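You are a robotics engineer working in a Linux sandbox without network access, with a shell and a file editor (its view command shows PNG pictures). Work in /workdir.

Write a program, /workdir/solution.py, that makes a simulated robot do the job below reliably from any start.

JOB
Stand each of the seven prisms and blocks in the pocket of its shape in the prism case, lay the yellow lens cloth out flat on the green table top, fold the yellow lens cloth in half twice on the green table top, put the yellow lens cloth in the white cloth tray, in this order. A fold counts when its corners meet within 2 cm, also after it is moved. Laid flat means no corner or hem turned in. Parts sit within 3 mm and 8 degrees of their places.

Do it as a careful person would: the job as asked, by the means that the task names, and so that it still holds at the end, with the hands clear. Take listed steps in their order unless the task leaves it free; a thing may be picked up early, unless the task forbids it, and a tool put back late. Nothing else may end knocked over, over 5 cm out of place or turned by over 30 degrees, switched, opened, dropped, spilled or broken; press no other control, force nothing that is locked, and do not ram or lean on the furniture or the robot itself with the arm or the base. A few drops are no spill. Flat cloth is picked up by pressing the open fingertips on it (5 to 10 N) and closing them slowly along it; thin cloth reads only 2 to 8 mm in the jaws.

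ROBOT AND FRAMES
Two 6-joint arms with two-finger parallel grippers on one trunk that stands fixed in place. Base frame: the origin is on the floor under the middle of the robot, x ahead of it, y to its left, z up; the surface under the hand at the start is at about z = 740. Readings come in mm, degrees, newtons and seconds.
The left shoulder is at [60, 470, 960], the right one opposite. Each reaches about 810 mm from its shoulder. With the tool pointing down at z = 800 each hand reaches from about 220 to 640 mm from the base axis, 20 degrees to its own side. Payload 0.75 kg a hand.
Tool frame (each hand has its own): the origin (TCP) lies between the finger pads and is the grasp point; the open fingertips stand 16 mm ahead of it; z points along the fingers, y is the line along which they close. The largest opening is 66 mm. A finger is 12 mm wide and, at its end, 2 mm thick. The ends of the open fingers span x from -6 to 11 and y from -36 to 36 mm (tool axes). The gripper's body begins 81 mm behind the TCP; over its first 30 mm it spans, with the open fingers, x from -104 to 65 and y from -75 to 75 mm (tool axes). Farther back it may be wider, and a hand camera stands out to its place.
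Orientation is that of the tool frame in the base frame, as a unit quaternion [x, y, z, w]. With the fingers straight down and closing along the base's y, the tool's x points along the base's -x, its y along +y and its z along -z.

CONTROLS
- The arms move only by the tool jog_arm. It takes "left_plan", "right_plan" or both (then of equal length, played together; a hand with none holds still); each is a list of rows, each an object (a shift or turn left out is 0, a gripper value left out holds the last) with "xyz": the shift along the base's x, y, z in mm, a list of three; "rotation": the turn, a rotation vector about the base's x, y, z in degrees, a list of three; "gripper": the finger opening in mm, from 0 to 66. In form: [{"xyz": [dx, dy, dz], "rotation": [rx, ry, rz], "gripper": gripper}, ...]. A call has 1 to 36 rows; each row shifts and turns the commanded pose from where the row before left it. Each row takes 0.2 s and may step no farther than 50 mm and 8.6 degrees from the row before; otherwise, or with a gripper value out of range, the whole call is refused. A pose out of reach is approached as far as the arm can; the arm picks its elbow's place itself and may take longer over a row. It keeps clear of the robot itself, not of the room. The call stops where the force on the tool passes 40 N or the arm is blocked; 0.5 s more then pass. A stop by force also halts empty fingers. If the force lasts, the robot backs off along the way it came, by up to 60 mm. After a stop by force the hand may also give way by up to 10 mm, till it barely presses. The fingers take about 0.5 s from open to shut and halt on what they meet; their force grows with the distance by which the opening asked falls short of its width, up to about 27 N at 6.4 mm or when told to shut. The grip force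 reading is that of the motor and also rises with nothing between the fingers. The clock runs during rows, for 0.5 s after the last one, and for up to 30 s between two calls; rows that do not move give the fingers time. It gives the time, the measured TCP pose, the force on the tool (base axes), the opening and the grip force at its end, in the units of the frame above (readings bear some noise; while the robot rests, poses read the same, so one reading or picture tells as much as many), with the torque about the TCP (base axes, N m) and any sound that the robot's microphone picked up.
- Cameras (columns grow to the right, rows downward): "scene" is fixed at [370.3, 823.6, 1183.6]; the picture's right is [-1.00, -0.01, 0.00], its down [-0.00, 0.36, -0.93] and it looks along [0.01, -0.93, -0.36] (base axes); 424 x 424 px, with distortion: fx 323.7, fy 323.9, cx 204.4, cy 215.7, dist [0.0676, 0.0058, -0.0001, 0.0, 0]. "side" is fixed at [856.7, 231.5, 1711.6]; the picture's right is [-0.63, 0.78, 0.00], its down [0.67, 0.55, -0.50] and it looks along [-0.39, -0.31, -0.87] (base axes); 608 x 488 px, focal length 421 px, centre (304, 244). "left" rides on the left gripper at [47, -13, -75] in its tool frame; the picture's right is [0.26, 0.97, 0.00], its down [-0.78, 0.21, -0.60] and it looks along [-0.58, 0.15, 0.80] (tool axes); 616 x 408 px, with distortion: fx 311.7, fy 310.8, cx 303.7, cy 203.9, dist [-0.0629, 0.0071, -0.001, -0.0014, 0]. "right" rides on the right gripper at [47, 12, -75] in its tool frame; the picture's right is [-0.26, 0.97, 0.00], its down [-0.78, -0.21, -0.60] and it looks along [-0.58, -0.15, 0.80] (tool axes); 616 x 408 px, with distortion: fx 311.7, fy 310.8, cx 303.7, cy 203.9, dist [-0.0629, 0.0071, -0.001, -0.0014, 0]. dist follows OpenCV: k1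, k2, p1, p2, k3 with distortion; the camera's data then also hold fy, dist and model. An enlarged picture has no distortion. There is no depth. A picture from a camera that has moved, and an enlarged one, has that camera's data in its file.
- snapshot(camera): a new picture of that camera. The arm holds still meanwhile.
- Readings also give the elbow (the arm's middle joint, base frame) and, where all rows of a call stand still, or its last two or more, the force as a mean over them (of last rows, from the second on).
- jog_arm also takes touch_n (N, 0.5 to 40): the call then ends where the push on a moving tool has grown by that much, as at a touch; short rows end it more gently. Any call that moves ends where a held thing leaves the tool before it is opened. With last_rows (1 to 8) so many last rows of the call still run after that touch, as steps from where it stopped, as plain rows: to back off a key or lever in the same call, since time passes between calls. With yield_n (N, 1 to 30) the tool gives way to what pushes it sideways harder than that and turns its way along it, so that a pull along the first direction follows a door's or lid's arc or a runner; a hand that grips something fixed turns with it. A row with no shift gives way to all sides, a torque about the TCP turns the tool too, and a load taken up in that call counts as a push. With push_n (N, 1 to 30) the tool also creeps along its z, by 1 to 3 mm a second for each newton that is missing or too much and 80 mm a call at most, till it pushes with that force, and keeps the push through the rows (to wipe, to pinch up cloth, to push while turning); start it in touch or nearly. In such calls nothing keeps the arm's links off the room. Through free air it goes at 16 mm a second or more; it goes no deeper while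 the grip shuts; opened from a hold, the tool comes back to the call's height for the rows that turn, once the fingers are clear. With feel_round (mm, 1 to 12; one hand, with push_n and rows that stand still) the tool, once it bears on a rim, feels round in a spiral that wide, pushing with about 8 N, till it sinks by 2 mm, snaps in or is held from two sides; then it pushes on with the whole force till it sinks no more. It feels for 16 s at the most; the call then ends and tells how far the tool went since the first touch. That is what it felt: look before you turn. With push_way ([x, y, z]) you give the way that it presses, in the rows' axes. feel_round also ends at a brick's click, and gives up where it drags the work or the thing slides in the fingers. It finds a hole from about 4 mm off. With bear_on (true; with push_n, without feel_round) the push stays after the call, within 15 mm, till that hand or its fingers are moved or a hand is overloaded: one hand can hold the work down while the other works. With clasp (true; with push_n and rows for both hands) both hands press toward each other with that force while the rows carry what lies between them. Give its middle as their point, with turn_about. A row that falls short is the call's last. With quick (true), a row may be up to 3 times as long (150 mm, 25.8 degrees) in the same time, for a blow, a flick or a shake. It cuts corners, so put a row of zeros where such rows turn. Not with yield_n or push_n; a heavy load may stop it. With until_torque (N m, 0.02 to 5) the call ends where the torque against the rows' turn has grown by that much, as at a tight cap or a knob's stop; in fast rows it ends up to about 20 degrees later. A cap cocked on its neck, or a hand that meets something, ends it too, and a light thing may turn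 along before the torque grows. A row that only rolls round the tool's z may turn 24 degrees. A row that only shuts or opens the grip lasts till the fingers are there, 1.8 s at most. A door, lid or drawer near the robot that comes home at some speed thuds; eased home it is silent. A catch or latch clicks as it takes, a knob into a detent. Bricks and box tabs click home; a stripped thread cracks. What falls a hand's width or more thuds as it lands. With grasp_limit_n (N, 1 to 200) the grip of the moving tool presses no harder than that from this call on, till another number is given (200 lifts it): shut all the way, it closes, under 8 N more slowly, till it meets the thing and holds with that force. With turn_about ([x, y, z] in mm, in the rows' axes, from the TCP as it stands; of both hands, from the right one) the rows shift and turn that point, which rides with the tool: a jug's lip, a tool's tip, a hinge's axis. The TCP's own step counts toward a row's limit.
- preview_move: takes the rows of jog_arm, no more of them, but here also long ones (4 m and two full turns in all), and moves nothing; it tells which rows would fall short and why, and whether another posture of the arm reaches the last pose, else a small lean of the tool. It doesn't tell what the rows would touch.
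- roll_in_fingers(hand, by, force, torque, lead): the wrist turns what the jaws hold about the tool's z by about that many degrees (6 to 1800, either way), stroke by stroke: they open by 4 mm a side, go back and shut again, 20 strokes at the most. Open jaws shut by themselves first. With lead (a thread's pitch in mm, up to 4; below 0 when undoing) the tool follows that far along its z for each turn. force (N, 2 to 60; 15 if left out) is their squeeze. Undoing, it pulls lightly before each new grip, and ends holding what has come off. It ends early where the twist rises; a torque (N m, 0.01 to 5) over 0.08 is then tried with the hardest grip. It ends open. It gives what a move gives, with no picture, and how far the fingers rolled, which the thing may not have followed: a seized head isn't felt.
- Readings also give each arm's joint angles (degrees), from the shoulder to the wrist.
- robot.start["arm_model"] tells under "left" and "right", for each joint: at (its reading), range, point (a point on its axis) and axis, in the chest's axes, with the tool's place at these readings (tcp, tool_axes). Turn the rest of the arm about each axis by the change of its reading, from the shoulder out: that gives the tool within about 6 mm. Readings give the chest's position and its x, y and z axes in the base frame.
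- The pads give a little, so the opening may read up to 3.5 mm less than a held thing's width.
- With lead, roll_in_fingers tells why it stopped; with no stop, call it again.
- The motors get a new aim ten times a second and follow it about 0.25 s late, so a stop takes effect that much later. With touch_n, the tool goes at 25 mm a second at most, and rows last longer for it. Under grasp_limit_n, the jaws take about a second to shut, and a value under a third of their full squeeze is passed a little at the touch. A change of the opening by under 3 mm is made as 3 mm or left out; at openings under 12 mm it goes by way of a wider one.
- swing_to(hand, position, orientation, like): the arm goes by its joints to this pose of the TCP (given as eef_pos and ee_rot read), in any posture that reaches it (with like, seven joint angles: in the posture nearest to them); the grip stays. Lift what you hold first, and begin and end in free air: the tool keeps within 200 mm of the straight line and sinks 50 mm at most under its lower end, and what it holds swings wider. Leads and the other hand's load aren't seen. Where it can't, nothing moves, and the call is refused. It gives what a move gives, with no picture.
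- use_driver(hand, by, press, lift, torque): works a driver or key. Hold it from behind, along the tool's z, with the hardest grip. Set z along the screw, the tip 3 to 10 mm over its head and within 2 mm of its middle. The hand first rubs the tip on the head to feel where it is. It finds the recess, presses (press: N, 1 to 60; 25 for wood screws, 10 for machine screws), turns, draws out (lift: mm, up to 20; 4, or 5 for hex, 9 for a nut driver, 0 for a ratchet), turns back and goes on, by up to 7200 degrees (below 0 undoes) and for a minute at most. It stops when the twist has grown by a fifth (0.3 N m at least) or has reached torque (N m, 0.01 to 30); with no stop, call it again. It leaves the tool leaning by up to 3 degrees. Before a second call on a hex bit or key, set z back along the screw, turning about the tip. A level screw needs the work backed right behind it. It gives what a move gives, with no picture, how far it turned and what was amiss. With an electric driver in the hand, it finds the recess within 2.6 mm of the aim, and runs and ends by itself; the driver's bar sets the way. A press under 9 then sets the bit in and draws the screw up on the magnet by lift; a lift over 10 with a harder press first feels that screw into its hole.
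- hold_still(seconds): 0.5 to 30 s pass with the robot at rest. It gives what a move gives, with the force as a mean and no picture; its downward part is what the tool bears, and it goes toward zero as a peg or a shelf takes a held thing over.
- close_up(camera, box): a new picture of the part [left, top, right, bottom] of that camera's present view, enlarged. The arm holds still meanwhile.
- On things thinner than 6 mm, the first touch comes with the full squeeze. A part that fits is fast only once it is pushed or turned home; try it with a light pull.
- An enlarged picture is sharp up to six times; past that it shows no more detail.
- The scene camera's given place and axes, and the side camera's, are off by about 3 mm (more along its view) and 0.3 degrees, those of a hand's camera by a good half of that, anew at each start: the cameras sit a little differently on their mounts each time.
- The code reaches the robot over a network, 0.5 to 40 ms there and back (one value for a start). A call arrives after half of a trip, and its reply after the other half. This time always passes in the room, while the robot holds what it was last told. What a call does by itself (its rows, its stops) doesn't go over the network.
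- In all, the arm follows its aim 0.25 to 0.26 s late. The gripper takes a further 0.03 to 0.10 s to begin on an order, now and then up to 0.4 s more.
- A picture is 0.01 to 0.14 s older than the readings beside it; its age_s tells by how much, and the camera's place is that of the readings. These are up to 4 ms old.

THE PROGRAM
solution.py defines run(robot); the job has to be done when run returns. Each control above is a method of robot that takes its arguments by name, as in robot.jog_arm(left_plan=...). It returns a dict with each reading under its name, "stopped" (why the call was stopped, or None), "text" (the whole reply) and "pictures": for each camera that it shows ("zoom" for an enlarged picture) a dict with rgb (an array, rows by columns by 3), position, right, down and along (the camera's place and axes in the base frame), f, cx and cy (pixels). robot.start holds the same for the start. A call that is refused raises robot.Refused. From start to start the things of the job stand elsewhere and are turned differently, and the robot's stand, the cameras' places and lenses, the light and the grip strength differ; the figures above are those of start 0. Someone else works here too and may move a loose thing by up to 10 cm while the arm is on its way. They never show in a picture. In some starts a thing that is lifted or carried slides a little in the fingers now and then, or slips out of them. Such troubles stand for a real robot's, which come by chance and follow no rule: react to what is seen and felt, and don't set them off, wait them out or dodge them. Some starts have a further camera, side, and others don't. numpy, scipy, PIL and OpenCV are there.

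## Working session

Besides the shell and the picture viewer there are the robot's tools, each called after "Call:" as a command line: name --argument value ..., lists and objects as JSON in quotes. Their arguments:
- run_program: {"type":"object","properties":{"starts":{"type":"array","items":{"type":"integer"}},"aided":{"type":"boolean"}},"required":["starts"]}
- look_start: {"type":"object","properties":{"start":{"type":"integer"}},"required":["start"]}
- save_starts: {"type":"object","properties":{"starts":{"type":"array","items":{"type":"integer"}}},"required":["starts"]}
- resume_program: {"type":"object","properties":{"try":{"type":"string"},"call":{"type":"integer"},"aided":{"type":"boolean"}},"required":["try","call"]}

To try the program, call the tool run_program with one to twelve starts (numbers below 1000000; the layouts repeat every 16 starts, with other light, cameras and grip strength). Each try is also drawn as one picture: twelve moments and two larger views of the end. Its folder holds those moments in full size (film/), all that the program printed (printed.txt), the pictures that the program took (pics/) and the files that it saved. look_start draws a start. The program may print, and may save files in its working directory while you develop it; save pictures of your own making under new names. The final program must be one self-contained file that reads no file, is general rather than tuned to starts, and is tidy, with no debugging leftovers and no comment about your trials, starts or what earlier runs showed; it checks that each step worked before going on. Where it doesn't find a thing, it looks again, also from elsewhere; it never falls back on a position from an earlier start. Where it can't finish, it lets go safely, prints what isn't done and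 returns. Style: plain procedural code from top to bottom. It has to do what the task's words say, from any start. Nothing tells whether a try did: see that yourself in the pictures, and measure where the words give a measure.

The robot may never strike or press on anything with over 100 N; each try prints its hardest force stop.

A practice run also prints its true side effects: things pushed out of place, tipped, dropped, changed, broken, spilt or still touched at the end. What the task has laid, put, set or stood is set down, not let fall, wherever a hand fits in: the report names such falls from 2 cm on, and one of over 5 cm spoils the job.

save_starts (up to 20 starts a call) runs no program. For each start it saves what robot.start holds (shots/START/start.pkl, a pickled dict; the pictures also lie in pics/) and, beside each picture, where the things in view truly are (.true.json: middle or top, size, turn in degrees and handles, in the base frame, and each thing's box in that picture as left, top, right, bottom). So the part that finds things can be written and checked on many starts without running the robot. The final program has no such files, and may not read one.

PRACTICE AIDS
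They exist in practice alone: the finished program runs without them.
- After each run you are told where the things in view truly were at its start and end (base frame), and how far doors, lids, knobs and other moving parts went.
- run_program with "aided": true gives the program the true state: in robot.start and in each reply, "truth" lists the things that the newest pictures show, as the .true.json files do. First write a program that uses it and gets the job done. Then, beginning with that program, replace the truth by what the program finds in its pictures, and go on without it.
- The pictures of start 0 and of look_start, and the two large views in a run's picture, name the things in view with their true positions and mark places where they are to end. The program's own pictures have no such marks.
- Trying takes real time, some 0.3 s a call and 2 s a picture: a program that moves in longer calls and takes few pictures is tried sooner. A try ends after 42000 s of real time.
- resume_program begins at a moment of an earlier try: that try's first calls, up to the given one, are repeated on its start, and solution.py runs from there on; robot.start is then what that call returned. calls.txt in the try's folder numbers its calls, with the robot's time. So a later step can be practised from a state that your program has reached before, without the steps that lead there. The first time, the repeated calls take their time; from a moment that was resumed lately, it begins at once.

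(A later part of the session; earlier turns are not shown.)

```bash
cd /workdir && cat src/70_cloth.py src/80_fold.py
```

```text
# ---------------------------------------------------------------- seeing the cloth and the tray

CLOTH_SIDE, TRAY_SIDE, TRAY_HEIGHT = 290.0, 210.0, 25.0
MAP_STEP = 2.0
MAP = grid_on((150, -800), (950, 600), MAP_STEP, TABLE_Z + 1.5)
SQUARE = np.array([[1.0, 1], [-1, 1], [-1, -1], [1, -1]]) / 2


def cloth_mask(view):
    r, g, b = np.moveaxis(cv2.GaussianBlur(view["rgb"], (0, 0), 0.6) + 4.0, -1, 0).clip(1.0)
    return (r * g > 3.0 * b * b) & (r > 0.9 * g) & (r < 1.55 * g) & (g > 35)


def largest_patch(mask):
    labels = ndimage.label(mask)[0]
    return ndimage.binary_fill_holes(labels == 1 + np.bincount(labels.ravel(), minlength=2)[1:].argmax())


def depth_in(region):
    """How far each cell of the map lies inside a region; below zero outside it."""
    inner, outer = (cv2.distanceTransform(part.astype(np.uint8), cv2.DIST_L2, 5) for part in (region, ~region))
    return (inner - outer - np.where(region, 0.5, -0.5)).clip(-500, 500) * MAP_STEP


def map_at(values, points):
    cells = (np.asarray(points, float)[..., :2] - MAP[0, 0, :2]) / MAP_STEP
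    return ndimage.map_coordinates(values, [cells[..., 1], cells[..., 0]], order=1, mode="nearest")


def region_of(polygon):
    cells = (np.asarray(polygon)[:, :2] - MAP[0, 0, :2]) / MAP_STEP * 16
    return cv2.fillPoly(np.zeros(MAP.shape[:2], np.uint8), [cells.round().astype(np.int32)], 1, shift=4) > 0


def outline_of(region):
    """Points round a region of the map, counter-clockwise and 2 mm apart."""
    contours = cv2.findContours(region.astype(np.uint8), cv2.RETR_EXTERNAL, cv2.CHAIN_APPROX_NONE)[0]
    line = max(contours, key=len)[::-1, 0] * MAP_STEP + MAP[0, 0, :2]
    line = ndimage.gaussian_filter1d(line, 0.8, axis=0, mode="wrap")
    line = np.r_[line, line[:1]]
    marks = np.r_[0.0, np.cumsum(np.linalg.norm(np.diff(line, axis=0), axis=1))]
    return np.array([np.interp(np.arange(0.0, marks[-1] - 1.0, 2.0), marks, axis) for axis in line.T]).T


def rectangle(place, length, width):
    """The corners of a level rectangle round a pose, counter-clockwise from its far left one."""
    return apply(place, np.c_[SQUARE * [length, width], np.zeros(4)])


def swing_all(goals, floor=TABLE_Z + 70.0, grip=66.0):
    """Take hands through free air to their joints, together."""
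    tracks = {hand: swing_track(hand, q, floor, ()) for hand, q in goals.items()}
    follow(pace(tracks, 45.0), {hand: [grip] for hand in goals})
    return all(gap(tool(hand), tool_at(hand, q))[0] < 15.0 or swing(hand, q, floor) for hand, q in goals.items())


def rest(hand):
    return posture_for(hand, (world[hand]["shoulder"] + [280.0, 0.0, 60.0], pointing(0.0, 15.0)))


def watch(spot, distance=510.0):
    """Pictures of a spot of the table from high above, taken by the hands that are near enough."""
    target, goals = lifted(spot, TABLE_Z), {}
    reach = {hand: np.linalg.norm((target - world[hand]["shoulder"])[:2]) for hand in HANDS}
    near = [hand for hand in HANDS if reach[hand] <= max(770.0, min(reach.values()))]
    for hand in near:
        outward = heading(target - world[hand]["shoulder"])
        goals[hand] = viewpoint(hand, target, distance, sight_line(outward, 18.0), (305, 95 + 50 * len(near)), outward)
    near = [hand for hand in near if goals[hand] is not None]
    swing_all({hand: goals[hand] if hand in near else rest(hand) for hand in HANDS})
    return [look(hand) for hand in near]


def chart(views):
    """Maps of the cloth, of the bare table and of all that the views show."""
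    yellow, seen = share_seen(views, [cloth_mask(view) for view in views], MAP)
    green = share_seen(views, [table_and_glass(view)[0] for view in views], MAP)[0]
    return largest_patch(yellow > np.maximum(0.3, 1.1 * green)), green > 0.3, seen > 0.5


def see_cloth():
    """The cloth's outline, from as many views as it takes to see all of it; None if it is nowhere on the table."""
    views, spot, outline = [], world["cloth"], None
    elsewhere = [(450, -50), (520, -380), (520, 250), (680, -250), (420, -600), (420, 550)]
    for _ in range(7):
        views += watch(spot)
        cloth, _, seen = chart(views)
        if cloth.sum() * MAP_STEP ** 2 < 5000.0:
            spot = elsewhere[0]
            elsewhere = elsewhere[1:] + [spot]
            continue
        outline, world["cloth"] = outline_of(cloth), MAP[cloth].mean(axis=0)
        cut = outline[map_at(depth_in(seen), outline) < 3.0]
        if len(cut) < 3:
            break
        spot = cut[np.linalg.norm(cut - spot[:2], axis=1).argmax()]
    return outline


def area_of(outline):
    return cv2.contourArea(outline.astype(np.float32))


def four_corners(outline, out):
    """An outline's corners as a rectangle's, counter-clockwise from the far left one as seen along the heading `out`."""
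    yaw = out + wrap(cv2.minAreaRect(outline.astype(np.float32))[2] - out, 90.0)
    return [{"at": outline[(outline @ bearing(yaw + angle)[:2]).argmax()], "inward": yaw + angle + 180.0, "angle": 90.0}
            for angle in (45.0, 135.0, 225.0, 315.0)]


def shape_of(outline, corners):
    """The lengths of the left, near, right and far side between four corners, and how far the outline strays from them."""
    points = np.array([corner["at"] for corner in corners])
    stray = max(abs(cv2.pointPolygonTest(points.astype(np.float32), point, True)) for point in outline.tolist())
    return np.linalg.norm(np.roll(points, -1, axis=0) - points, axis=1), stray


def find_tray(views):
    """The pose of the tray's floor, by matching a white square on the green; None if the views do not show it."""
    greens = [table_and_glass(view)[0] for view in views]
    whites = [(view["rgb"].min(axis=2) > 85) & ~green & ~cloth_mask(view) for view, green in zip(views, greens)]
    white, green = (share_seen(views, masks, MAP + (TRAY_HEIGHT - 4.0) * UP)[0] for masks in (whites, greens))
    evidence, half, best = np.float32(white * (MAP[..., 0] > 200.0) - green), 90, (0.0, None)
    for yaw in np.arange(-45.0, 45.0, 1.5):
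        pattern = np.zeros((2 * half + 1, 2 * half + 1), np.float32)
        for side, value in ((TRAY_SIDE + 40.0, -1.0), (TRAY_SIDE, 1.0), (TRAY_SIDE - 70.0, 0.3)):
            corners = (SQUARE @ turn(2, yaw)[:2, :2].T * side / MAP_STEP + half) * 16
            cv2.fillPoly(pattern, [corners.round().astype(np.int32)], value, shift=4)
        _, score, _, (x, y) = cv2.minMaxLoc(cv2.filter2D(evidence, -1, pattern / np.abs(pattern).sum()))
        if score > best[0]:
            best = (score, (lifted(MAP[y, x], TABLE_Z + 3.0), turn(2, yaw)))
    return best[1] if best[0] > 0.4 else None


def corners_along(outline):
    """The convex corners of an outline, each with its place, inward bisector and angle."""
    def angles(reach):
        ahead, behind = np.roll(outline, -reach, axis=0) - outline, np.roll(outline, reach, axis=0) - outline
        return np.degrees(np.arctan2(behind[:, 1], behind[:, 0]) - np.arctan2(ahead[:, 1], ahead[:, 0])) % 360, ahead

    wide, ahead = angles(14)
    fine = angles(6)[0]
    blunt = wide + fine
    peaks = np.flatnonzero((blunt == ndimage.minimum_filter1d(blunt, 21, mode="wrap")) & (wide < 150))
    return [{"at": outline[k], "inward": heading(ahead[k]) + wide[k] / 2, "angle": wide[k],
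             "doubt": abs(wide[k] - 92.0) + 0.7 * abs(fine[k] - 98.0)} for k in peaks]


def in_the_way(corners):
    """How far the tray has to go to the right, along its own side, to leave room for a cloth with these corners."""
    return (-(corners - world["tray"][0]) @ world["tray"][1][:, 1]).max(axis=-1) + TRAY_SIDE / 2 + 28.0


def choose_place(length, width):
    """The pose at which a rectangle of cloth has room, within reach of both hands; the tray may have to give way."""
    room = depth_in(world["free"] | (MAP[..., 1] < world["tray"][0][1] + 160.0) & (MAP[..., 0] > 235.0))
    clear = depth_in(~region_of(rectangle(world["case"], *2 * CASE_HALF[:2])))
    middles, best = grid_on((380, -250), (520, 200), 5.0, TABLE_Z).reshape(-1, 1, 3), (np.inf, None)
    for yaw in range(-30, 31, 5):
        corners = rectangle((np.zeros(3), turn(2, yaw)), length, width)
        rim = middles + along_outline(corners[:, :2], 20.0, 0.0)[0]
        nearest, push = map_at(clear, rim).min(axis=1), in_the_way(middles + corners)
        cost = 2.0 * (18.0 - map_at(room, rim).min(axis=1)).clip(0) + 0.4 * abs(yaw)
        cost += 3.0 * (25.0 - nearest).clip(0) + 0.4 * (55.0 - nearest).clip(0)
        cost += 0.3 * (20.0 - map_at(clear, rim + 60.0 * bearing(yaw)).min(axis=1)).clip(0)
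        cost += 3.0 * (250.0 - rim[..., 0].min(axis=1)).clip(0) + np.where(push > 0, 12.0 + 0.1 * push, 0.0)
        for hand, own in zip(HANDS, (corners[:2], corners[2:])):
            reach = np.linalg.norm((middles + own - world[hand]["shoulder"])[..., :2], axis=2).max(axis=1)
            cost += 0.1 * (reach - 560.0).clip(0) + 0.4 * (reach - 670.0).clip(0) + 10.0 * (reach - 715.0).clip(0)
        best = min(best, (cost.min(), (middles[cost.argmin(), 0], turn(2, yaw))), key=lambda option: option[0])
    return best[1]


# ---------------------------------------------------------------- handling the cloth

TIP = np.array([0.0, 0.0, 16.0])
# A corner is pinched in one of two ways. A scrape has one fingertip on the cloth and ploughs the corner up to it with the
# other; a squeeze has both on the table, beside the corner's two edges, and takes all layers. Their tries, in order:
# the opening, how far inside the corner its middle lies, and the roll that keeps the outer fingertip on the table.
PINCHES = {"scrape": [(52.0, 15.0, 7.0), (52.0, 19.0, 4.0), (40.0, 28.0, 0.0)],
           "squeeze": [(52.0, 13.0, 0.0), (58.0, 16.0, 0.0), (66.0, 20.0, 0.0)]}
FLAP = 0.0


def tip(hand):
    return apply(tool(hand), TIP)


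def tip_pose(point, yaw, lean):
    """The pose that puts the lower part of the fingertips on a point."""
    R = pointing(yaw, lean)
    return point + UP * 6.0 * abs(R[2, 0]) + np.clip(lean / 6.0, -4.0, 4.0) * bearing(yaw) - R @ TIP, R


def effort(hand, pose):
    """Joints for a pose and how awkward they are; (None, inf) out of reach."""
    q = posture_for(hand, pose)
    if q is None:
        return None, np.inf
    beyond = np.array([q[1] - 60.0, 48.0 - q[2], abs(q[3]), 40.0 - q[4], abs(q[5]) - 100.0]).clip(0)
    return q, beyond @ [2.0, 1.5, 0.1, 1.0, 0.3]


def arm_points(hand, q):
    """Points on a hand's body and its forearm."""
    pose, (_, elbow, wrist) = tool_at(hand, q), chain(hand, q)
    forearm = [box_corners(point, [25.0] * 3) for point in np.linspace(wrist, elbow, 6)]
    return np.concatenate([apply(pose, BODY_CORNERS), apply(pose, BODY[:, 0]), [apply(pose, TIP)], *forearm])


def apart(ways):
    """How much room both hands leave each other in these stances."""
    for hand, way in ways.items():
        if "points" not in way:
            way["points"] = arm_points(hand, way["q"])
    return min(clearance(ways[a]["pose"], ways[a]["gape"], ways[b]["points"]) for a, b in (HANDS, HANDS[::-1]))


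def things():
    """Points on the tray's rim, on the case and on the prisms."""
    rim = along_outline(SQUARE * TRAY_SIDE, 6.0, 0.0)[0]
    return np.concatenate([apply(world["tray"], rim + z * UP) for z in (8.0, TRAY_HEIGHT - 3.0)] + [obstacles(None)])


def stances(hand, options, gape=0.0):
    """From (point, yaw, lean, cost), the ways in which a hand can have its fingertips there; the best first."""
    ways, points = [], things()
    for point, yaw, lean, cost in options:
        pose = tip_pose(point, yaw, lean)
        q, awkward = effort(hand, pose)
        if q is not None:
            room = clearance(pose, gape, points[np.abs(points - pose[0]).max(axis=1) < 170.0])
            cost += awkward + 0.25 * abs(lean - 15.0) + 3.0 * max(0.0, 14.0 - room)
            if room > 4.0:
                ways.append({"cost": cost, "point": point, "yaw": yaw, "lean": lean, "gape": gape, "pose": pose, "q": q})
    return sorted(ways, key=lambda way: way["cost"])


def joint_stances(options):
    """Choices from each hand's stances that keep the hands apart; the best first."""
    choices = itertools.product(*(ways[:36] for ways in options.values()))
    for choice in sorted(choices, key=lambda ways: sum(way["cost"] for way in ways)):
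        if len(choice) == 1 or apart(dict(zip(options, choice))) > 30.0:
            yield dict(zip(options, choice))


def closing_way(corner, yaw):
    """The heading from the outer finger to the inner one."""
    return corner["inward"] + wrap(yaw + 90.0 - corner["inward"], 180.0)


def pinch_point(corner, depth):
    return lifted(corner["at"], TABLE_Z) + depth * bearing(corner["inward"])


def hover_joints(hand, way):
    """Joints that hold a hand over its stance, so that its camera has the spot in plain view; None out of reach."""
    for back, rise in ((35.0, 70.0), (15.0, 55.0), (0.0, 40.0)):
        point = way["point"] + rise * UP - (back + 0.85 * rise * np.tan(np.radians(way["lean"]))) * bearing(way["yaw"])
        q = joints_for(hand, tip_pose(point, way["yaw"], way["lean"]), way["q"], 0.5)
        if q is not None:
            return q
    return None


def pinch_stances(hand, corner, kinds, penalty=lambda yaw: 0.0):
    """Stances for pinching a corner in these ways; `penalty` weighs the hand's heading."""
    found = []
    for kind in kinds:
        gape, depth, roll = PINCHES[kind][0]
        best, spread = (0.0, range(-45, 46, 15)) if kind == "scrape" else (90.0, range(-20, 21, 10))
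        options = [(pinch_point(corner, depth), yaw, lean, (0.1 if kind == "scrape" else 0.4) * abs(off) + penalty(yaw))
                   for off, side, lean in itertools.product(spread, (-90, 90), (-30, -15, 0, 15, 30, 40, 47))
                   for yaw in [wrap(corner["inward"] + best + off + side)]]
        for way in stances(hand, options, gape)[:45]:
            way.update(kind=kind, corner=corner, hover=hover_joints(hand, way))
            way["cost"] += effort(hand, pinch_pose(way, -6.0, roll))[1] - effort(hand, way["pose"])[1]
            found += [way] * bool(way["hover"] is not None and way["cost"] < np.inf)
    return sorted(found, key=lambda way: way["cost"])


def has_cloth(hand):
    return 0.8 < opening(hand) < 14.0


def sharpened(corner, view):
    """A corner as a close view shows it, but no farther off, as a raised one seems to be; None if it is not there."""
    cloth, _, seen = chart([view])
    outline = outline_of(cloth) if cloth.any() else np.zeros((0, 2))
    outline = outline[(np.linalg.norm(outline - corner["at"], axis=1) < 28.0) & (map_at(depth_in(seen), outline) > 3.0)]
    if len(outline) < 8:
        return None
    away = np.linalg.norm(outline - corner["at"], axis=1)
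    depth = outline @ bearing(corner["inward"])[:2] + 0.2 * away if corner["angle"] < 140.0 else away
    found, sight = outline[depth.argmin()], unit(corner["at"] - view["pose"][0][:2])
    return dict(corner, at=found - max(0.0, (found - corner["at"]) @ sight - 3.0) * sight)


def inspect(chosen):
    """Take the hands over their stances, and give the corners as seen from there; None if one is not found."""
    swing_all({hand: way["hover"] for hand, way in chosen.items()}, TABLE_Z + 65.0)
    corners = {hand: sharpened(way["corner"], look(hand)) for hand, way in chosen.items()}
    return None if None in corners.values() else corners


def pinch_pose(way, height, roll):
    """A stance's pose at a height, rolled so that the outer fingertip is the lower one."""
    position, R = tip_pose(way["point"] + height * UP, way["yaw"], way["lean"])
    rolled = to_matrix(roll * bearing(closing_way(way["corner"], way["yaw"]) - 90.0)) @ R
    return position + (R - rolled) @ TIP + way["gape"] / 2 * abs(rolled[2, 1]) * UP, rolled


def press_and_close(chosen):
    """Press the open fingertips on the cloth's corners and close them slowly."""
    def poses(height):
        return {hand: pinch_pose(way, height, way["roll"]) for hand, way in chosen.items()}

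    high = {hand: shifted(pose, -0.5 * chosen[hand]["lean"] * bearing(chosen[hand]["yaw"])) for hand, pose in poses(42.0).items()}
    move({hand: [high[hand], pose] for hand, pose in poses(13.0).items()}, 15.0, {hand: way["gape"] for hand, way in chosen.items()})
    settle(poses(8.0), 1.5, 2)
    if max(gap(tool(hand), pose)[0] for hand, pose in poses(8.0).items()) > 15.0:
        return
    move({hand: [pose] for hand, pose in poses(-2.0).items()}, 4.0)
    for rows in (12, 5, 3):
        shares = np.r_[1.0, np.linspace(1.0, 0.0, rows), 0.0, 0.0]
        plans = {hand + "_plan": [{"gripper": float(share * opening(hand) * (opening(hand) > 6.0))} for share in shares]
                 for hand in chosen}
        if not take_readings(world["robot"].jog_arm(push_n=7.0, push_way=[0, 0, -1], **plans))["stopped"]:
            break
    if any(opening(hand) > 3.5 and world["readings"][hand + "_gripper_force"] < 12.0 for hand in chosen):
        log("EARLY", opening("left"), opening("right"))
        set_grips({hand: 0.0 for hand in chosen}, 3)


def release(hands, gape=24.0):
    """Open the fingers a little and lift them off the cloth."""
    set_grips({hand: gape for hand in hands}, 3)
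    move({hand: [shifted(tool(hand), 25.0 * UP - 25.0 * tool(hand)[1][:, 2])] for hand in hands}, 10.0)


def pinch(chosen):
    """Pinch up the cloth at these stances, deeper where a hand misses. Tells whether all hands have got it."""
    empty = dict(chosen)
    for attempt in range(3):
        corners = inspect(empty)
        if corners is None:
            break
        for hand, way in empty.items():
            gape, depth, roll = PINCHES[way["kind"]][attempt]
            way.update(corner=corners[hand], point=pinch_point(corners[hand], depth), gape=gape, depth=depth, roll=roll)
            world[hand]["stance"] = way
        press_and_close(empty)
        empty = {hand: way for hand, way in empty.items() if not has_cloth(hand) or opening(hand) < 1.25}
        if not empty:
            return True
        release(empty)
    if len(empty) < len(chosen):
        release([hand for hand in chosen if hand not in empty])
    return False


def plan_way(ways, yaws, start):
    """Poses that lead the fingertips through points, near the headings wished for, with the hands leaning as their
    reach needs. Gives them and the last stances, or None."""
    poses, last = {hand: [] for hand in ways}, start
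    for k in range(len(next(iter(ways.values())))):
        choices = {}
        for hand, way in ways.items():
            yaw, lean, most = last[hand]["yaw"], last[hand]["lean"], min(47.0 + 0.4 * (way[k][2] - TABLE_Z), 85.0)
            choices[hand] = stances(hand, [
                (way[k], yaw + spin, min(lean + tilt, most), 0.15 * (abs(spin) + abs(tilt)) + 0.4 * abs(wrap(yaw + spin - yaws[hand][k])))
                for spin in (-80, -50, -30, -15, -5, 0, 5, 15, 30, 50, 80) for tilt in (-40, -25, -10, 0, 10, 25, 40)
                if -36.0 < lean + tilt <= most + 10.0])
        last = next(joint_stances(choices), None)
        if last is None:
            return None
        for hand, way in last.items():
            poses[hand].append(way["pose"])
    return poses, last


def lead(ways, yaws, speed=25.0):
    """Lead the fingertips through points. Tells whether they got through, still holding the cloth."""
    plan = plan_way(ways, yaws, {hand: world[hand]["stance"] for hand in ways})
    if plan is None or not all(has_cloth(hand) for hand in ways):
        return False
    for hand in ways:
        world[hand]["stance"] = plan[1][hand]
    return move(plan[0], speed) and all(has_cloth(hand) for hand in ways)


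def bar():
    """Middle, heading from right to left, and length of the line between the fingertips of both hands."""
    line = tip("left") - tip("right")
    return (tip("left") + tip("right")) / 2, heading(line), np.linalg.norm(line)


def lead_bar(steps, speed=25.0):
    """Lead the line between the fingertips through steps like those of bar(); the hands turn with it."""
    ways = {hand: [middle + side * length * bearing(angle) for middle, angle, length in steps]
            for hand, side in zip(HANDS, (0.5, -0.5))}
    return lead(ways, {hand: [angle + world[hand]["to bar"] for _, angle, _ in steps] for hand in HANDS}, speed)


def stretch(middle, angle, length, most):
    """Draw the hands apart till the cloth holds them back. Gives the length at which it is just taut."""
    while length < most and lead_bar([(middle, angle, length + 9.0)], 10.0):
        length += 9.0
        taut = bar()[2]
        if taut < length - 6.0:
            lead_bar([(middle, angle, 2 * taut - length - 6.0)], 10.0)
            return taut - 6.0
    return length


def draping(end, out, hang, room=np.inf):
    """The fingertips' way down that trails a hanging cloth onto the table, to lie from `end` along `out`."""
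    steps = hang * np.array([(1.34, 1.2), (1.22, 1.03), (0.97, 0.88), (0.6, 0.55), (0.25, 0.2), (0.08, 0.04), (0, 0)])
    return [np.maximum(end + min(x, room) * out + (z + 7.0) * UP, [205.0, -np.inf, 0.0]) for x, z in steps]


def lay_down(end, out, across, hang, most=0.0):
    """Lift the cloth by both hands, draw it taut up to the length `most`, and trail it onto the table.

    Gives the distance between the hands, or None if it went wrong.
    """
    (middle, angle, length), way = bar(), draping(end, out, hang)
    for hand in HANDS:
        world[hand]["to bar"] = world[hand]["stance"]["yaw"] - angle
    top = lifted(end + 0.7 * hang * out, way[0][2])
    rise = [(lifted(middle + t * (top - middle), TABLE_Z + z * (top[2] - TABLE_Z)), angle + t * wrap(across - angle),
             length - 6.0) for t, z in ((0.0, 0.15), (0.05, 0.4), (0.2, 0.7), (0.45, 0.9), (0.7, 1.0), (1.0, 1.0))]
    if not lead_bar(rise):
        return None
    length = stretch(top, across, length - 6.0, most)
    return length if lead_bar([(point, across, length) for point in way]) else None


def trail(hand, way, yaws):
    """Lift the cloth by one hand till it hangs free, and trail it down this way. Tells whether it went well."""
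    first = tip(hand)
    rise = [lifted(first + t * (way[0] - first), TABLE_Z + z * (way[0][2] - TABLE_Z))
            for t, z in ((0.0, 0.13), (0.0, 0.4), (0.1, 0.65), (0.3, 0.9), (0.7, 1.0))]
    return lead({hand: rise + way}, {hand: np.interp(range(len(rise + way)), (1, len(rise)), yaws)})


def trail_across(hand, place):
    """Trail the cloth along a free strip of the table that both hands reach. Gives its direction, or None."""
    blocked, lanes, shoulder = cKDTree(things()[things()[:, 0] > 200.0, :2]), [], world[hand]["shoulder"]
    for angle, x, y in itertools.product(range(0, 360, 15), (-30, 0, 30, 60), range(-90, 91, 30)):
        out = bearing(angle)
        lane = place[0] + [x, y, 0.0] + np.outer(np.linspace(-190.0, 190.0, 17), out)
        cost = (130.0 - blocked.query(lane[:, :2])[0].min()).clip(0) + 4.0 * (265.0 - lane[:, 0].min()).clip(0)
        reach = np.linalg.norm([(lane[0] - shoulder)[:2], (draping(lane[0], out, 360.0)[0] - shoulder)[:2]], axis=1)
        cost += 1.5 * (reach - [680.0, 720.0]).clip(0).sum() + 0.3 * abs(lane[8, 1]) + 0.3 * abs(abs(out[1]) * 100.0 - 70.0)
        lanes.append((cost, lane[0], out))
    for _, end, out in sorted(lanes, key=lambda lane: lane[0])[:12:2]:
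        if trail(hand, draping(end, out, 360.0), [heading(end - shoulder)] * 2):
            return out
    return None


def put_down(place):
    """Set down whatever the hands still hold, and let go of it."""
    holding = [hand for hand in HANDS if has_cloth(hand)]
    if holding and tip(holding[-1])[2] > TABLE_Z + 30.0:
        hand = max(holding, key=opening)
        other, holding = HANDS[hand == "left"], [hand]
        release([other], 66.0)
        swing(other, rest(other))
        if trail_across(hand, place) is None and has_cloth(hand):
            outward = heading(place[0] - world[hand]["shoulder"])
            low = stances(hand, [(place[0] + 20.0 * UP, outward, lean, 0.0) for lean in (0, 15, 30, 45)])
            swing(hand, low[0]["q"], TABLE_Z + 200.0, 25.0)
    if holding:
        release(holding)


def folding_way(way, goal):
    """The fingertips' way from a stance on a corner to where that corner comes to lie on the corner `goal`."""
    back = unit(lifted(way["corner"]["at"] - goal["at"], 0.0))
    first, last = way["point"], pinch_point(goal, way.get("depth", 15.0)) + FLAP * back
    return [lifted(first + t * (last - first), TABLE_Z + z) for t, z in (
        (0.07, 25), (0.25, 70), (0.45, 115), (0.55, 115), (0.75, 70), (0.92, 28), (1.0, 9))]


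def fold_over(moved, goals, kinds):
    """Lay two corners of the cloth on two others, one with each hand. Tells whether the hands got through with it."""
    along = heading(moved["left"]["at"] - moved["right"]["at"])

    def square(yaw):
        return 0.6 * abs(wrap(yaw - along, 180.0))

    def yaws(chosen):
        return {hand: np.linspace(way["yaw"], way["yaw"] + wrap(along - way["yaw"], 180.0), 7) for hand, way in chosen.items()}

    tried, options = set(), {hand: pinch_stances(hand, moved[hand], [kinds[hand]], square) for hand in HANDS}
    for chosen in joint_stances(options):
        sides = tuple(wrap(way["yaw"] - along + 90.0) > 0 for way in chosen.values())
        if sides not in tried and plan_way({hand: folding_way(chosen[hand], goals[hand]) for hand in HANDS}, yaws(chosen), chosen):
            break
        tried.add(sides)
    else:
        return False
    if not pinch(chosen) or not lead({hand: folding_way(chosen[hand], goals[hand]) for hand in HANDS}, yaws(chosen), 18.0):
        return False
    settle({hand: world[hand]["stance"]["pose"] for hand in HANDS}, 1.5, 2)
    release(HANDS)
    return True


def push_tray(distance):
    """Slide the tray along its own side, to the right or (below zero) back, with the open right fingers."""
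    way = -world["tray"][1][:, 1] * np.sign(distance)
    first, last = (lifted(world["tray"][0] + (travel - TRAY_SIDE / 2) * way, TABLE_Z + 8.0) for travel in (-28.0, abs(distance) - 11.0))
    for lean, side in itertools.product((0, 15, -15, 30), (0, 180)):
        poses = [tip_pose(point, heading(way) + side, lean) for point in (first + 60.0 * UP, first, last, last - 15.0 * way + 60.0 * UP)]
        joints = [posture_for("right", pose) for pose in poses]
        if all(q is not None for q in joints) and np.ptp(joints, axis=0).max() < 60.0:
            return swing("right", joints[0], grip=60.0) and all(move({"right": [pose]}, 10.0) for pose in poses[1:])
    return False
```

```bash
cd /workdir && cat src/85_spread.py src/90_start.py dev/cl.py dev/hooks.py dev/trace.py dev/mk.sh
```

```text
# ---------------------------------------------------------------- spreading and folding the cloth

def lies_flat(outline):
    sides, stray = shape_of(outline, four_corners(outline, 0.0))
    return sides.min() > 0.94 * CLOTH_SIDE and area_of(outline) > 0.95 * CLOTH_SIDE ** 2 and stray < 9.0


def spot_on(outline, k, doubt):
    """A point of an outline, described like a corner."""
    ahead, behind = outline[(k + 12) % len(outline)] - outline[k], outline[k - 12] - outline[k]
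    angle = (heading(behind) - heading(ahead)) % 360.0
    return {"at": outline[k], "inward": heading(ahead) + angle / 2, "angle": angle, "doubt": doubt}


def likely_corners(outline, last):
    """An outline's corners, with less doubt on those that the last lay makes likely to be the cloth's own."""
    corners, is_open = corners_along(outline), area_of(outline) > 0.72 * CLOTH_SIDE ** 2
    known = [(spot, doubt) for spot, doubt in last["held"] if doubt < 12.0 or is_open]
    if last["out"] is not None:
        known.append((outline[(outline @ last["out"][:2]).argmax()], 0.0))
    for spot, doubt in known:
        near = [corner for corner in corners if np.linalg.norm(corner["at"] - spot[:2]) < 32.0]
        if not near:
            near = [spot_on(outline, np.linalg.norm(outline - spot[:2], axis=1).argmin(), 40.0)]
            corners += near
        corner = min(near, key=lambda corner: corner["doubt"])
        corner["doubt"] = corner["doubt"] + 20.0 if is_open and doubt else 1.0 + 0.2 * min(corner["doubt"], 40.0)
    for corner in corners:
        corner["doubt"] += 25.0 * sum(np.linalg.norm(corner["at"] - spot) < 40.0 for spot in last["missed"])
    return corners


def pairs_along(outline, corners, spent):
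    """Pairs of spots on an outline that may be neighbouring corners of the cloth, with their doubt; the best first."""
    pairs = []
    for first in sorted(corners, key=lambda corner: corner["doubt"])[:4]:
        within = np.linalg.norm(outline - first["at"], axis=1) < 0.85 * CLOTH_SIDE
        for second in corners + [spot_on(outline, k, 50.0) for k in np.flatnonzero(within != np.roll(within, 1))]:
            span = np.linalg.norm(first["at"] - second["at"])
            doubt = first["doubt"] + min(second["doubt"], 50.0) + 0.15 * max(0.0, 275.0 - span) + 1.5 * max(0.0, span - 298.0)
            if spent and all(min(np.linalg.norm(c["at"] - spot[:2]) for spot in spent) < 55.0 for c in (first, second)):
                doubt += 70.0
            if span > 150.0 and first["doubt"] < min(second["doubt"], 35.0):
                pairs.append((doubt, first, second))
    return sorted(pairs, key=lambda pair: pair[0])


def trailing(outline, left, right):
    """1 if the cloth lies beyond the line between two spots, as the robot sees it; -1 if it lies before it."""
    return 1.0 if (outline.mean(axis=0) - right["at"]) @ bearing(heading(left["at"] - right["at"]) - 90.0)[:2] > 0 else -1.0


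def turned_stances(pair, end, across, kinds, squareness=0.0):
    """Stances for both hands on a pair of spots that suit them also when the pair has been turned to lie round `end`."""
    line = pair[0]["at"] - pair[1]["at"]
    options = {}
    for hand, corner, side in zip(HANDS, pair, (0.5, -0.5)):
        outward = heading(end + side * np.linalg.norm(line) * bearing(across) - world[hand]["shoulder"]) - across + heading(line)
        options[hand] = pinch_stances(hand, corner, kinds, lambda yaw: 0.25 * max(0.0, abs(wrap(yaw - outward)) - 45.0)
                                      + squareness * abs(wrap(yaw - heading(line), 180.0)))
    return next(joint_stances(options), None)


def spreading_hold(outline, last, place):
    """The stances from which the cloth is likeliest to open: of both hands, or else of one; None if there are none."""
    corners, spent = likely_corners(outline, last), [spot for spot, _ in last["held"]]
    if len(spent) == 1 and last["out"] is not None:
        spent.append(outline[(outline @ last["out"][:2]).argmax()])
    best, across = (110.0, None), heading(place[1][:, 1])
    for doubt, *pair in pairs_along(outline, corners, spent)[:6]:
        for left, right in (pair, pair[::-1]):
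            swivel = abs(wrap(heading(left["at"] - right["at"]) - across))
            if swivel < 125.0 and doubt < best[0]:
                end = place[0] - trailing(outline, left, right) * CLOTH_SIDE / 2 * place[1][:, 0]
                chosen = turned_stances((left, right), end, across, PINCHES)
                if chosen:
                    cost = doubt + 0.05 * swivel + 0.2 * sum(way["cost"] for way in chosen.values())
                    best = min(best, (cost, chosen), key=lambda option: option[0])
    if best[1] is None:
        for corner, hand in itertools.product(corners, HANDS):
            for way in pinch_stances(hand, corner, PINCHES)[:1]:
                best = min(best, (corner["doubt"] + 0.3 * way["cost"] - 1e3, {hand: way}), key=lambda option: option[0])
    return best[1]


def spread_cloth():
    """Lay the cloth out flat, by hanging it from spots ever nearer to two of its corners. Gives its outline, or None."""
    place, last = world["place"], {"held": [], "out": None, "missed": []}
    for _ in range(9):
        outline = see_cloth()
        if outline is None or lies_flat(outline):
            return outline
        world["last"] = last
        checkpoint("w%d" % _)
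        chosen = spreading_hold(outline, last, place)
        log("CHOSE", chosen and {h: (w["corner"]["at"].round().tolist(), round(w["corner"]["doubt"])) for h, w in chosen.items()})
        if chosen is None:
            return None
        for hand in HANDS:
            if hand not in chosen:
                swing(hand, rest(hand))
        if not pinch(chosen):
            last["missed"] += [way["corner"]["at"] for way in chosen.values()]
            continue
        if len(chosen) == 1:
            out = trail_across(*chosen, place)
        else:
            out = place[1][:, 0] * trailing(outline, *(way["corner"] for way in chosen.values()))
            if lay_down(place[0] - (CLOTH_SIDE / 2 - 15.0) * out, out, heading(place[1][:, 1]), 280.0, 340.0) is None:
                out = None
        held = [(tip(hand), way["corner"]["doubt"]) for hand, way in chosen.items()]
        last = {"held": [] if out is None else held, "out": out, "missed": []}
        put_down(place)
        world["cloth"] = place[0]
    return None


def turn_strip(corners, place):
    """Lift the cloth by the ends of its fold, and lay it lengthwise on a place. Tells whether that went well."""
    pair, hang = (corners[0], corners[3]), CLOTH_SIDE / 2
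    far = 1.0 if place[0][1] > 0.0 else -1.0
    for side in (far, -far):
        out, across = side * place[1][:, 1], heading(side * place[1][:, 0])
        end = place[0] - (hang / 2 - 18.0) * out
        chosen = turned_stances(pair, end, across, ["scrape"], 0.6)
        if chosen:
            return pinch(chosen) and lay_down(end, out, across, hang, 300.0) is not None
    return False


def carry_to_tray(corner):
    """Lift the folded cloth by its closed corner and lay it in the tray. Tells whether the hand got through with it."""
    ways = pinch_stances("right", corner, ["squeeze"])
    swing("left", rest("left"))
    if not ways or not pinch({"right": ways[0]}):
        return False
    diagonal = heading(world["tray"][1][:, 0]) + 45.0
    diagonal = corner["inward"] + wrap(diagonal - corner["inward"], 90.0)
    way = draping(world["tray"][0] - 92.0 * bearing(diagonal), bearing(diagonal), 195.0, 208.0)
    return trail("right", way, ways[0]["yaw"] + np.array([0.0, diagonal - corner["inward"]]))


# ---------------------------------------------------------------- the job

def wake_up(robot):
    start = robot.start
    world.update(robot=robot, sightings=[], stay=0, case=None, loose={}, seated={}, missed=[],
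                 lenses={camera: as_view(picture) for camera, picture in start["pictures"].items()})
    for hand in HANDS:
        shoulder = np.array(start["arm_model"][hand]["point"][1]) + [0.0, 0.0, start["chest position"][2]]
        world[hand] = {"shoulder": shoulder, "calibration": np.zeros(len(CALIBRATION_SPREAD)), "slack": np.zeros(6)}
        world[hand]["q"] = read_joints(hand, start)
        world[hand]["mount"] = compose(inverse(tool(hand)), world["lenses"][hand]["pose"])
    take_readings(start)
trace('calibrate_arm','pinch','lay_down','stretch','push_tray','trail','fold_over',args=0)
def TC(): return np.array(TRUTH['yellow lens cloth']['own_corners'])
def own():
    t=TRUTH.get('yellow lens cloth'); return t and (np.array(t['own_corners']).astype(int).tolist(),t['lies_open'],t['top_z'])
_pw=plan_way
def plan_way(*a):
    r=_pw(*a)
    if r is None: log('NO PLAN',_short(list(a[0].values())[0]))
    return r
_sc=see_cloth
def see_cloth():
    world['tag']='watch'; o=_sc(); world['tag']=None
    if o is not None:
        sides,stray=shape_of(o,four_corners(o,0.)); log('SEE area',area_of(o)/9e4,sides.round(),stray,own())
    return o
_insp=inspect
def inspect(ch):
    world['tag']='hover'; r=_insp(ch); world['tag']=None
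    log(' inspect',{h[0]:(w['corner']['at'].round().tolist(),r and r[h]['at'].round().tolist(),round(w['yaw']),w['lean'],round(w['cost'])) for h,w in ch.items()}); return r
_rel=release
def release(hands,gape=24.):
    hs=[h for h in hands if has_cloth(h)]
    if hs and 'yellow lens cloth' in TRUTH:
        world['tag']='held'; [look(h) for h in hs]; world['tag']=None; T=TC()
        log(' HELD',{h[0]:(tip(h).round().tolist(),opening(h),[(k,(T[k]-tip(h)).round().tolist()) for k in range(4) if np.linalg.norm(T[k]-tip(h))<60]) for h in hs})
    return _rel(hands,gape)
def prepare(robot):
    wake_up(robot); locate_case(); swing('right',rest('right'),grip=66.)
    calibrate_arm('left',['left']); swing('left',rest('left')); calibrate_arm('right',['left','right'])
    for n in OUTLINES:
        if n in TRUTH: world['loose'][n]=(np.array(TRUTH[n]['centre']),np.eye(3))
    world['tag']='survey'; views=watch(np.array([420,-350,0]))+watch(np.array([420,30,0])); world['tag']=None
    world['tray']=world['tray at first']=find_tray(views); log('tray',_short(world['tray']),TRUTH['white cloth tray']['centre'],TRUTH['white cloth tray']['yaw'])
    cloth,green,seen=chart(views); world['free']=ndimage.binary_closing(green|cloth|~seen,np.ones((3,3)))
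    world['place']=choose_place(295,295); need=in_the_way(rectangle(world['place'],295,295)); log('place',_short(world['place']),need)
    world['cloth']=MAP[cloth].mean(axis=0)
    if need>0:
        swing('left',rest('left')); push_tray(need+5); world['tray']=find_tray(watch(world['tray'][0]-need*world['tray'][1][:,1])); log('tray',_short(world['tray']))
    checkpoint('cal')

_pc=press_and_close
def press_and_close(ch):
    T=TC(); _pc(ch)
    for h,w in ch.items():
        d=np.linalg.norm(T[:,:2]-w['corner']['at'],axis=1); k=d.argmin(); seen=world.setdefault('pinched',[])
        log('PINCH',h[0],w['kind'],int(w['depth']),'off %d lean %d ang %d'%(wrap(w['yaw']+90-w['corner']['inward'],180),w['lean'],w['corner']['angle']),'k%d d%d z%d'%(k,d[k],T[k,2]-741),'used' if k in seen else 'new','open',opening(h))
        if d[k]<20 and has_cloth(h): seen.append(k)
def spread4():
    T=TC(); D=np.linalg.norm(T[:,None]-T[None],axis=2); return 'D01 %.0f D32 %.0f D03 %.0f D12 %.0f D02 %.0f D13 %.0f'%(D[0,1],D[3,2],D[0,3],D[1,2],D[0,2],D[1,3])


# ================= DEV HOOKS (not in the final program)
import pickle as _pk, time as _tm, traceback as _tb
VERBOSE=False; _out=[]; VIEWS=[]; MOVES=[]; TRUTH={}
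def log(*a):
    if not _out: _out.append(open('out.txt','w'))
    np.set_printoptions(precision=2,suppress=True,linewidth=200)
    _out[0].write('[%d %.0fs] '%(_Rob.n,world.get('readings',{}).get('clock',0))+' '.join(('%.2f'%x if isinstance(x,float) else str(x)) for x in a)+'\n'); _out[0].flush()
class _Rob:
    n=0
    def __init__(s,r): s.r=r; s.start=r.start; s.Refused=r.Refused; s.note(r.start)
    def note(s,o):
        for t in o.get('truth') or []: TRUTH[t['name']]=t
    def __getattr__(s,name):
        def f(**k):
            o=getattr(s.r,name)(**k); _Rob.n+=1; s.note(o)
            if o.get('stopped'): log('STOPPED',name,o['stopped'][:150])
            if k.get('push_n') and VERBOSE: log('TEXT',o['text'][:900].replace('\n',' | '))
            for key in o:
                if 'short' in key: log('SHORT',key,str(o[key])[:150])
            return o
        return f
_look=look
def look(camera,around=None):
    v=_look(camera,around); v['n']=_Rob.n
    VIEWS.append(dict(v,rgb=cv2.imencode('.png',v['rgb'].astype(np.uint8))[1],tag=world.get('tag'),truth=dict(TRUTH)))
    return v
_follow=follow
def follow(paths,grips=None,**o):
    before={h:(world[h]['q'].copy(),world[h]['slack'].copy()) for h in paths}
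    r=_follow(paths,grips,**o)
    for h in paths: MOVES.append((h,before[h],np.array(paths[h]),world[h]['q'].copy(),r,o))
    return r
def dump():
    _pk.dump(dict(views=VIEWS,moves=MOVES,world={k:v for k,v in world.items() if k not in('robot','readings')},truth=TRUTH,ckpt=CKPT),open('log.pkl','wb'))
def dev_run(robot,fn):
    try: fn(_Rob(robot))
    except Exception: log(_tb.format_exc()); print("EXC",_tb.format_exc()[-200:])
    finally: log('cpu',_tm.process_time()); dump()
CKPT={}
def checkpoint(name):
    w={k:v for k,v in world.items() if k not in('robot','surveyed','lenses')}
    w['readings']={k:v for k,v in w['readings'].items() if k not in('pictures','truth')}
    w['lenses']={c:dict(v,rgb=v['rgb'].shape) for c,v in world['lenses'].items()}
    CKPT[name]=(_Rob.n,_pk.dumps(w)); log('CHECKPOINT',name,_Rob.n)
def restore(robot,blob):
    import base64,zlib
    n,b=_pk.loads(zlib.decompress(base64.b64decode(blob))); world.update(_pk.loads(b)); _Rob.n=n; world['robot']=robot
    for v in world['lenses'].values(): v['rgb']=np.zeros(v['rgb'],np.float32)
def _short(x):
    if isinstance(x,tuple) and len(x)==2 and isinstance(x[0],np.ndarray) and x[0].shape==(3,) and getattr(x[1],'shape',0)==(3,3):
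        return '<%s tilt%.0f yaw%.0f>'%(np.round(x[0],1).tolist(),np.degrees(np.arccos(np.clip(x[1][2,2],-1,1))),heading(x[1][:,0]))
    if isinstance(x,(tuple,list)): return '('+', '.join(_short(y) for y in x[:6])+')'
    if isinstance(x,dict): return 'view' if 'rgb' in x else '{'+', '.join(k[:6]+':'+_short(v) for k,v in x.items())+'}'
    if isinstance(x,np.ndarray): return str(np.round(x,1).tolist()) if x.size<13 else 'arr'+str(x.shape)
    if isinstance(x,(float,np.floating)): return '%.2f'%x
    return str(x)[:40]
_depth=[0]
def trace(*names,args=3):
    for n in names:
        def mk(n,f):
            def g(*a,**k):
                _depth[0]+=1
                try: r=f(*a,**k)
                finally: _depth[0]-=1
                log('  '*_depth[0]+n,_short(a[:args]),'->',_short(r),'open %.1f %.1f'%(opening('left'),opening('right')))
                return r
            return g
        globals()[n]=mk(n,globals()[n])
#!/bin/bash
cd /workdir; cat src/*.py dev/hooks.py dev/trace.py "$@" > solution.py; python3 -m py_compile solution.py
```

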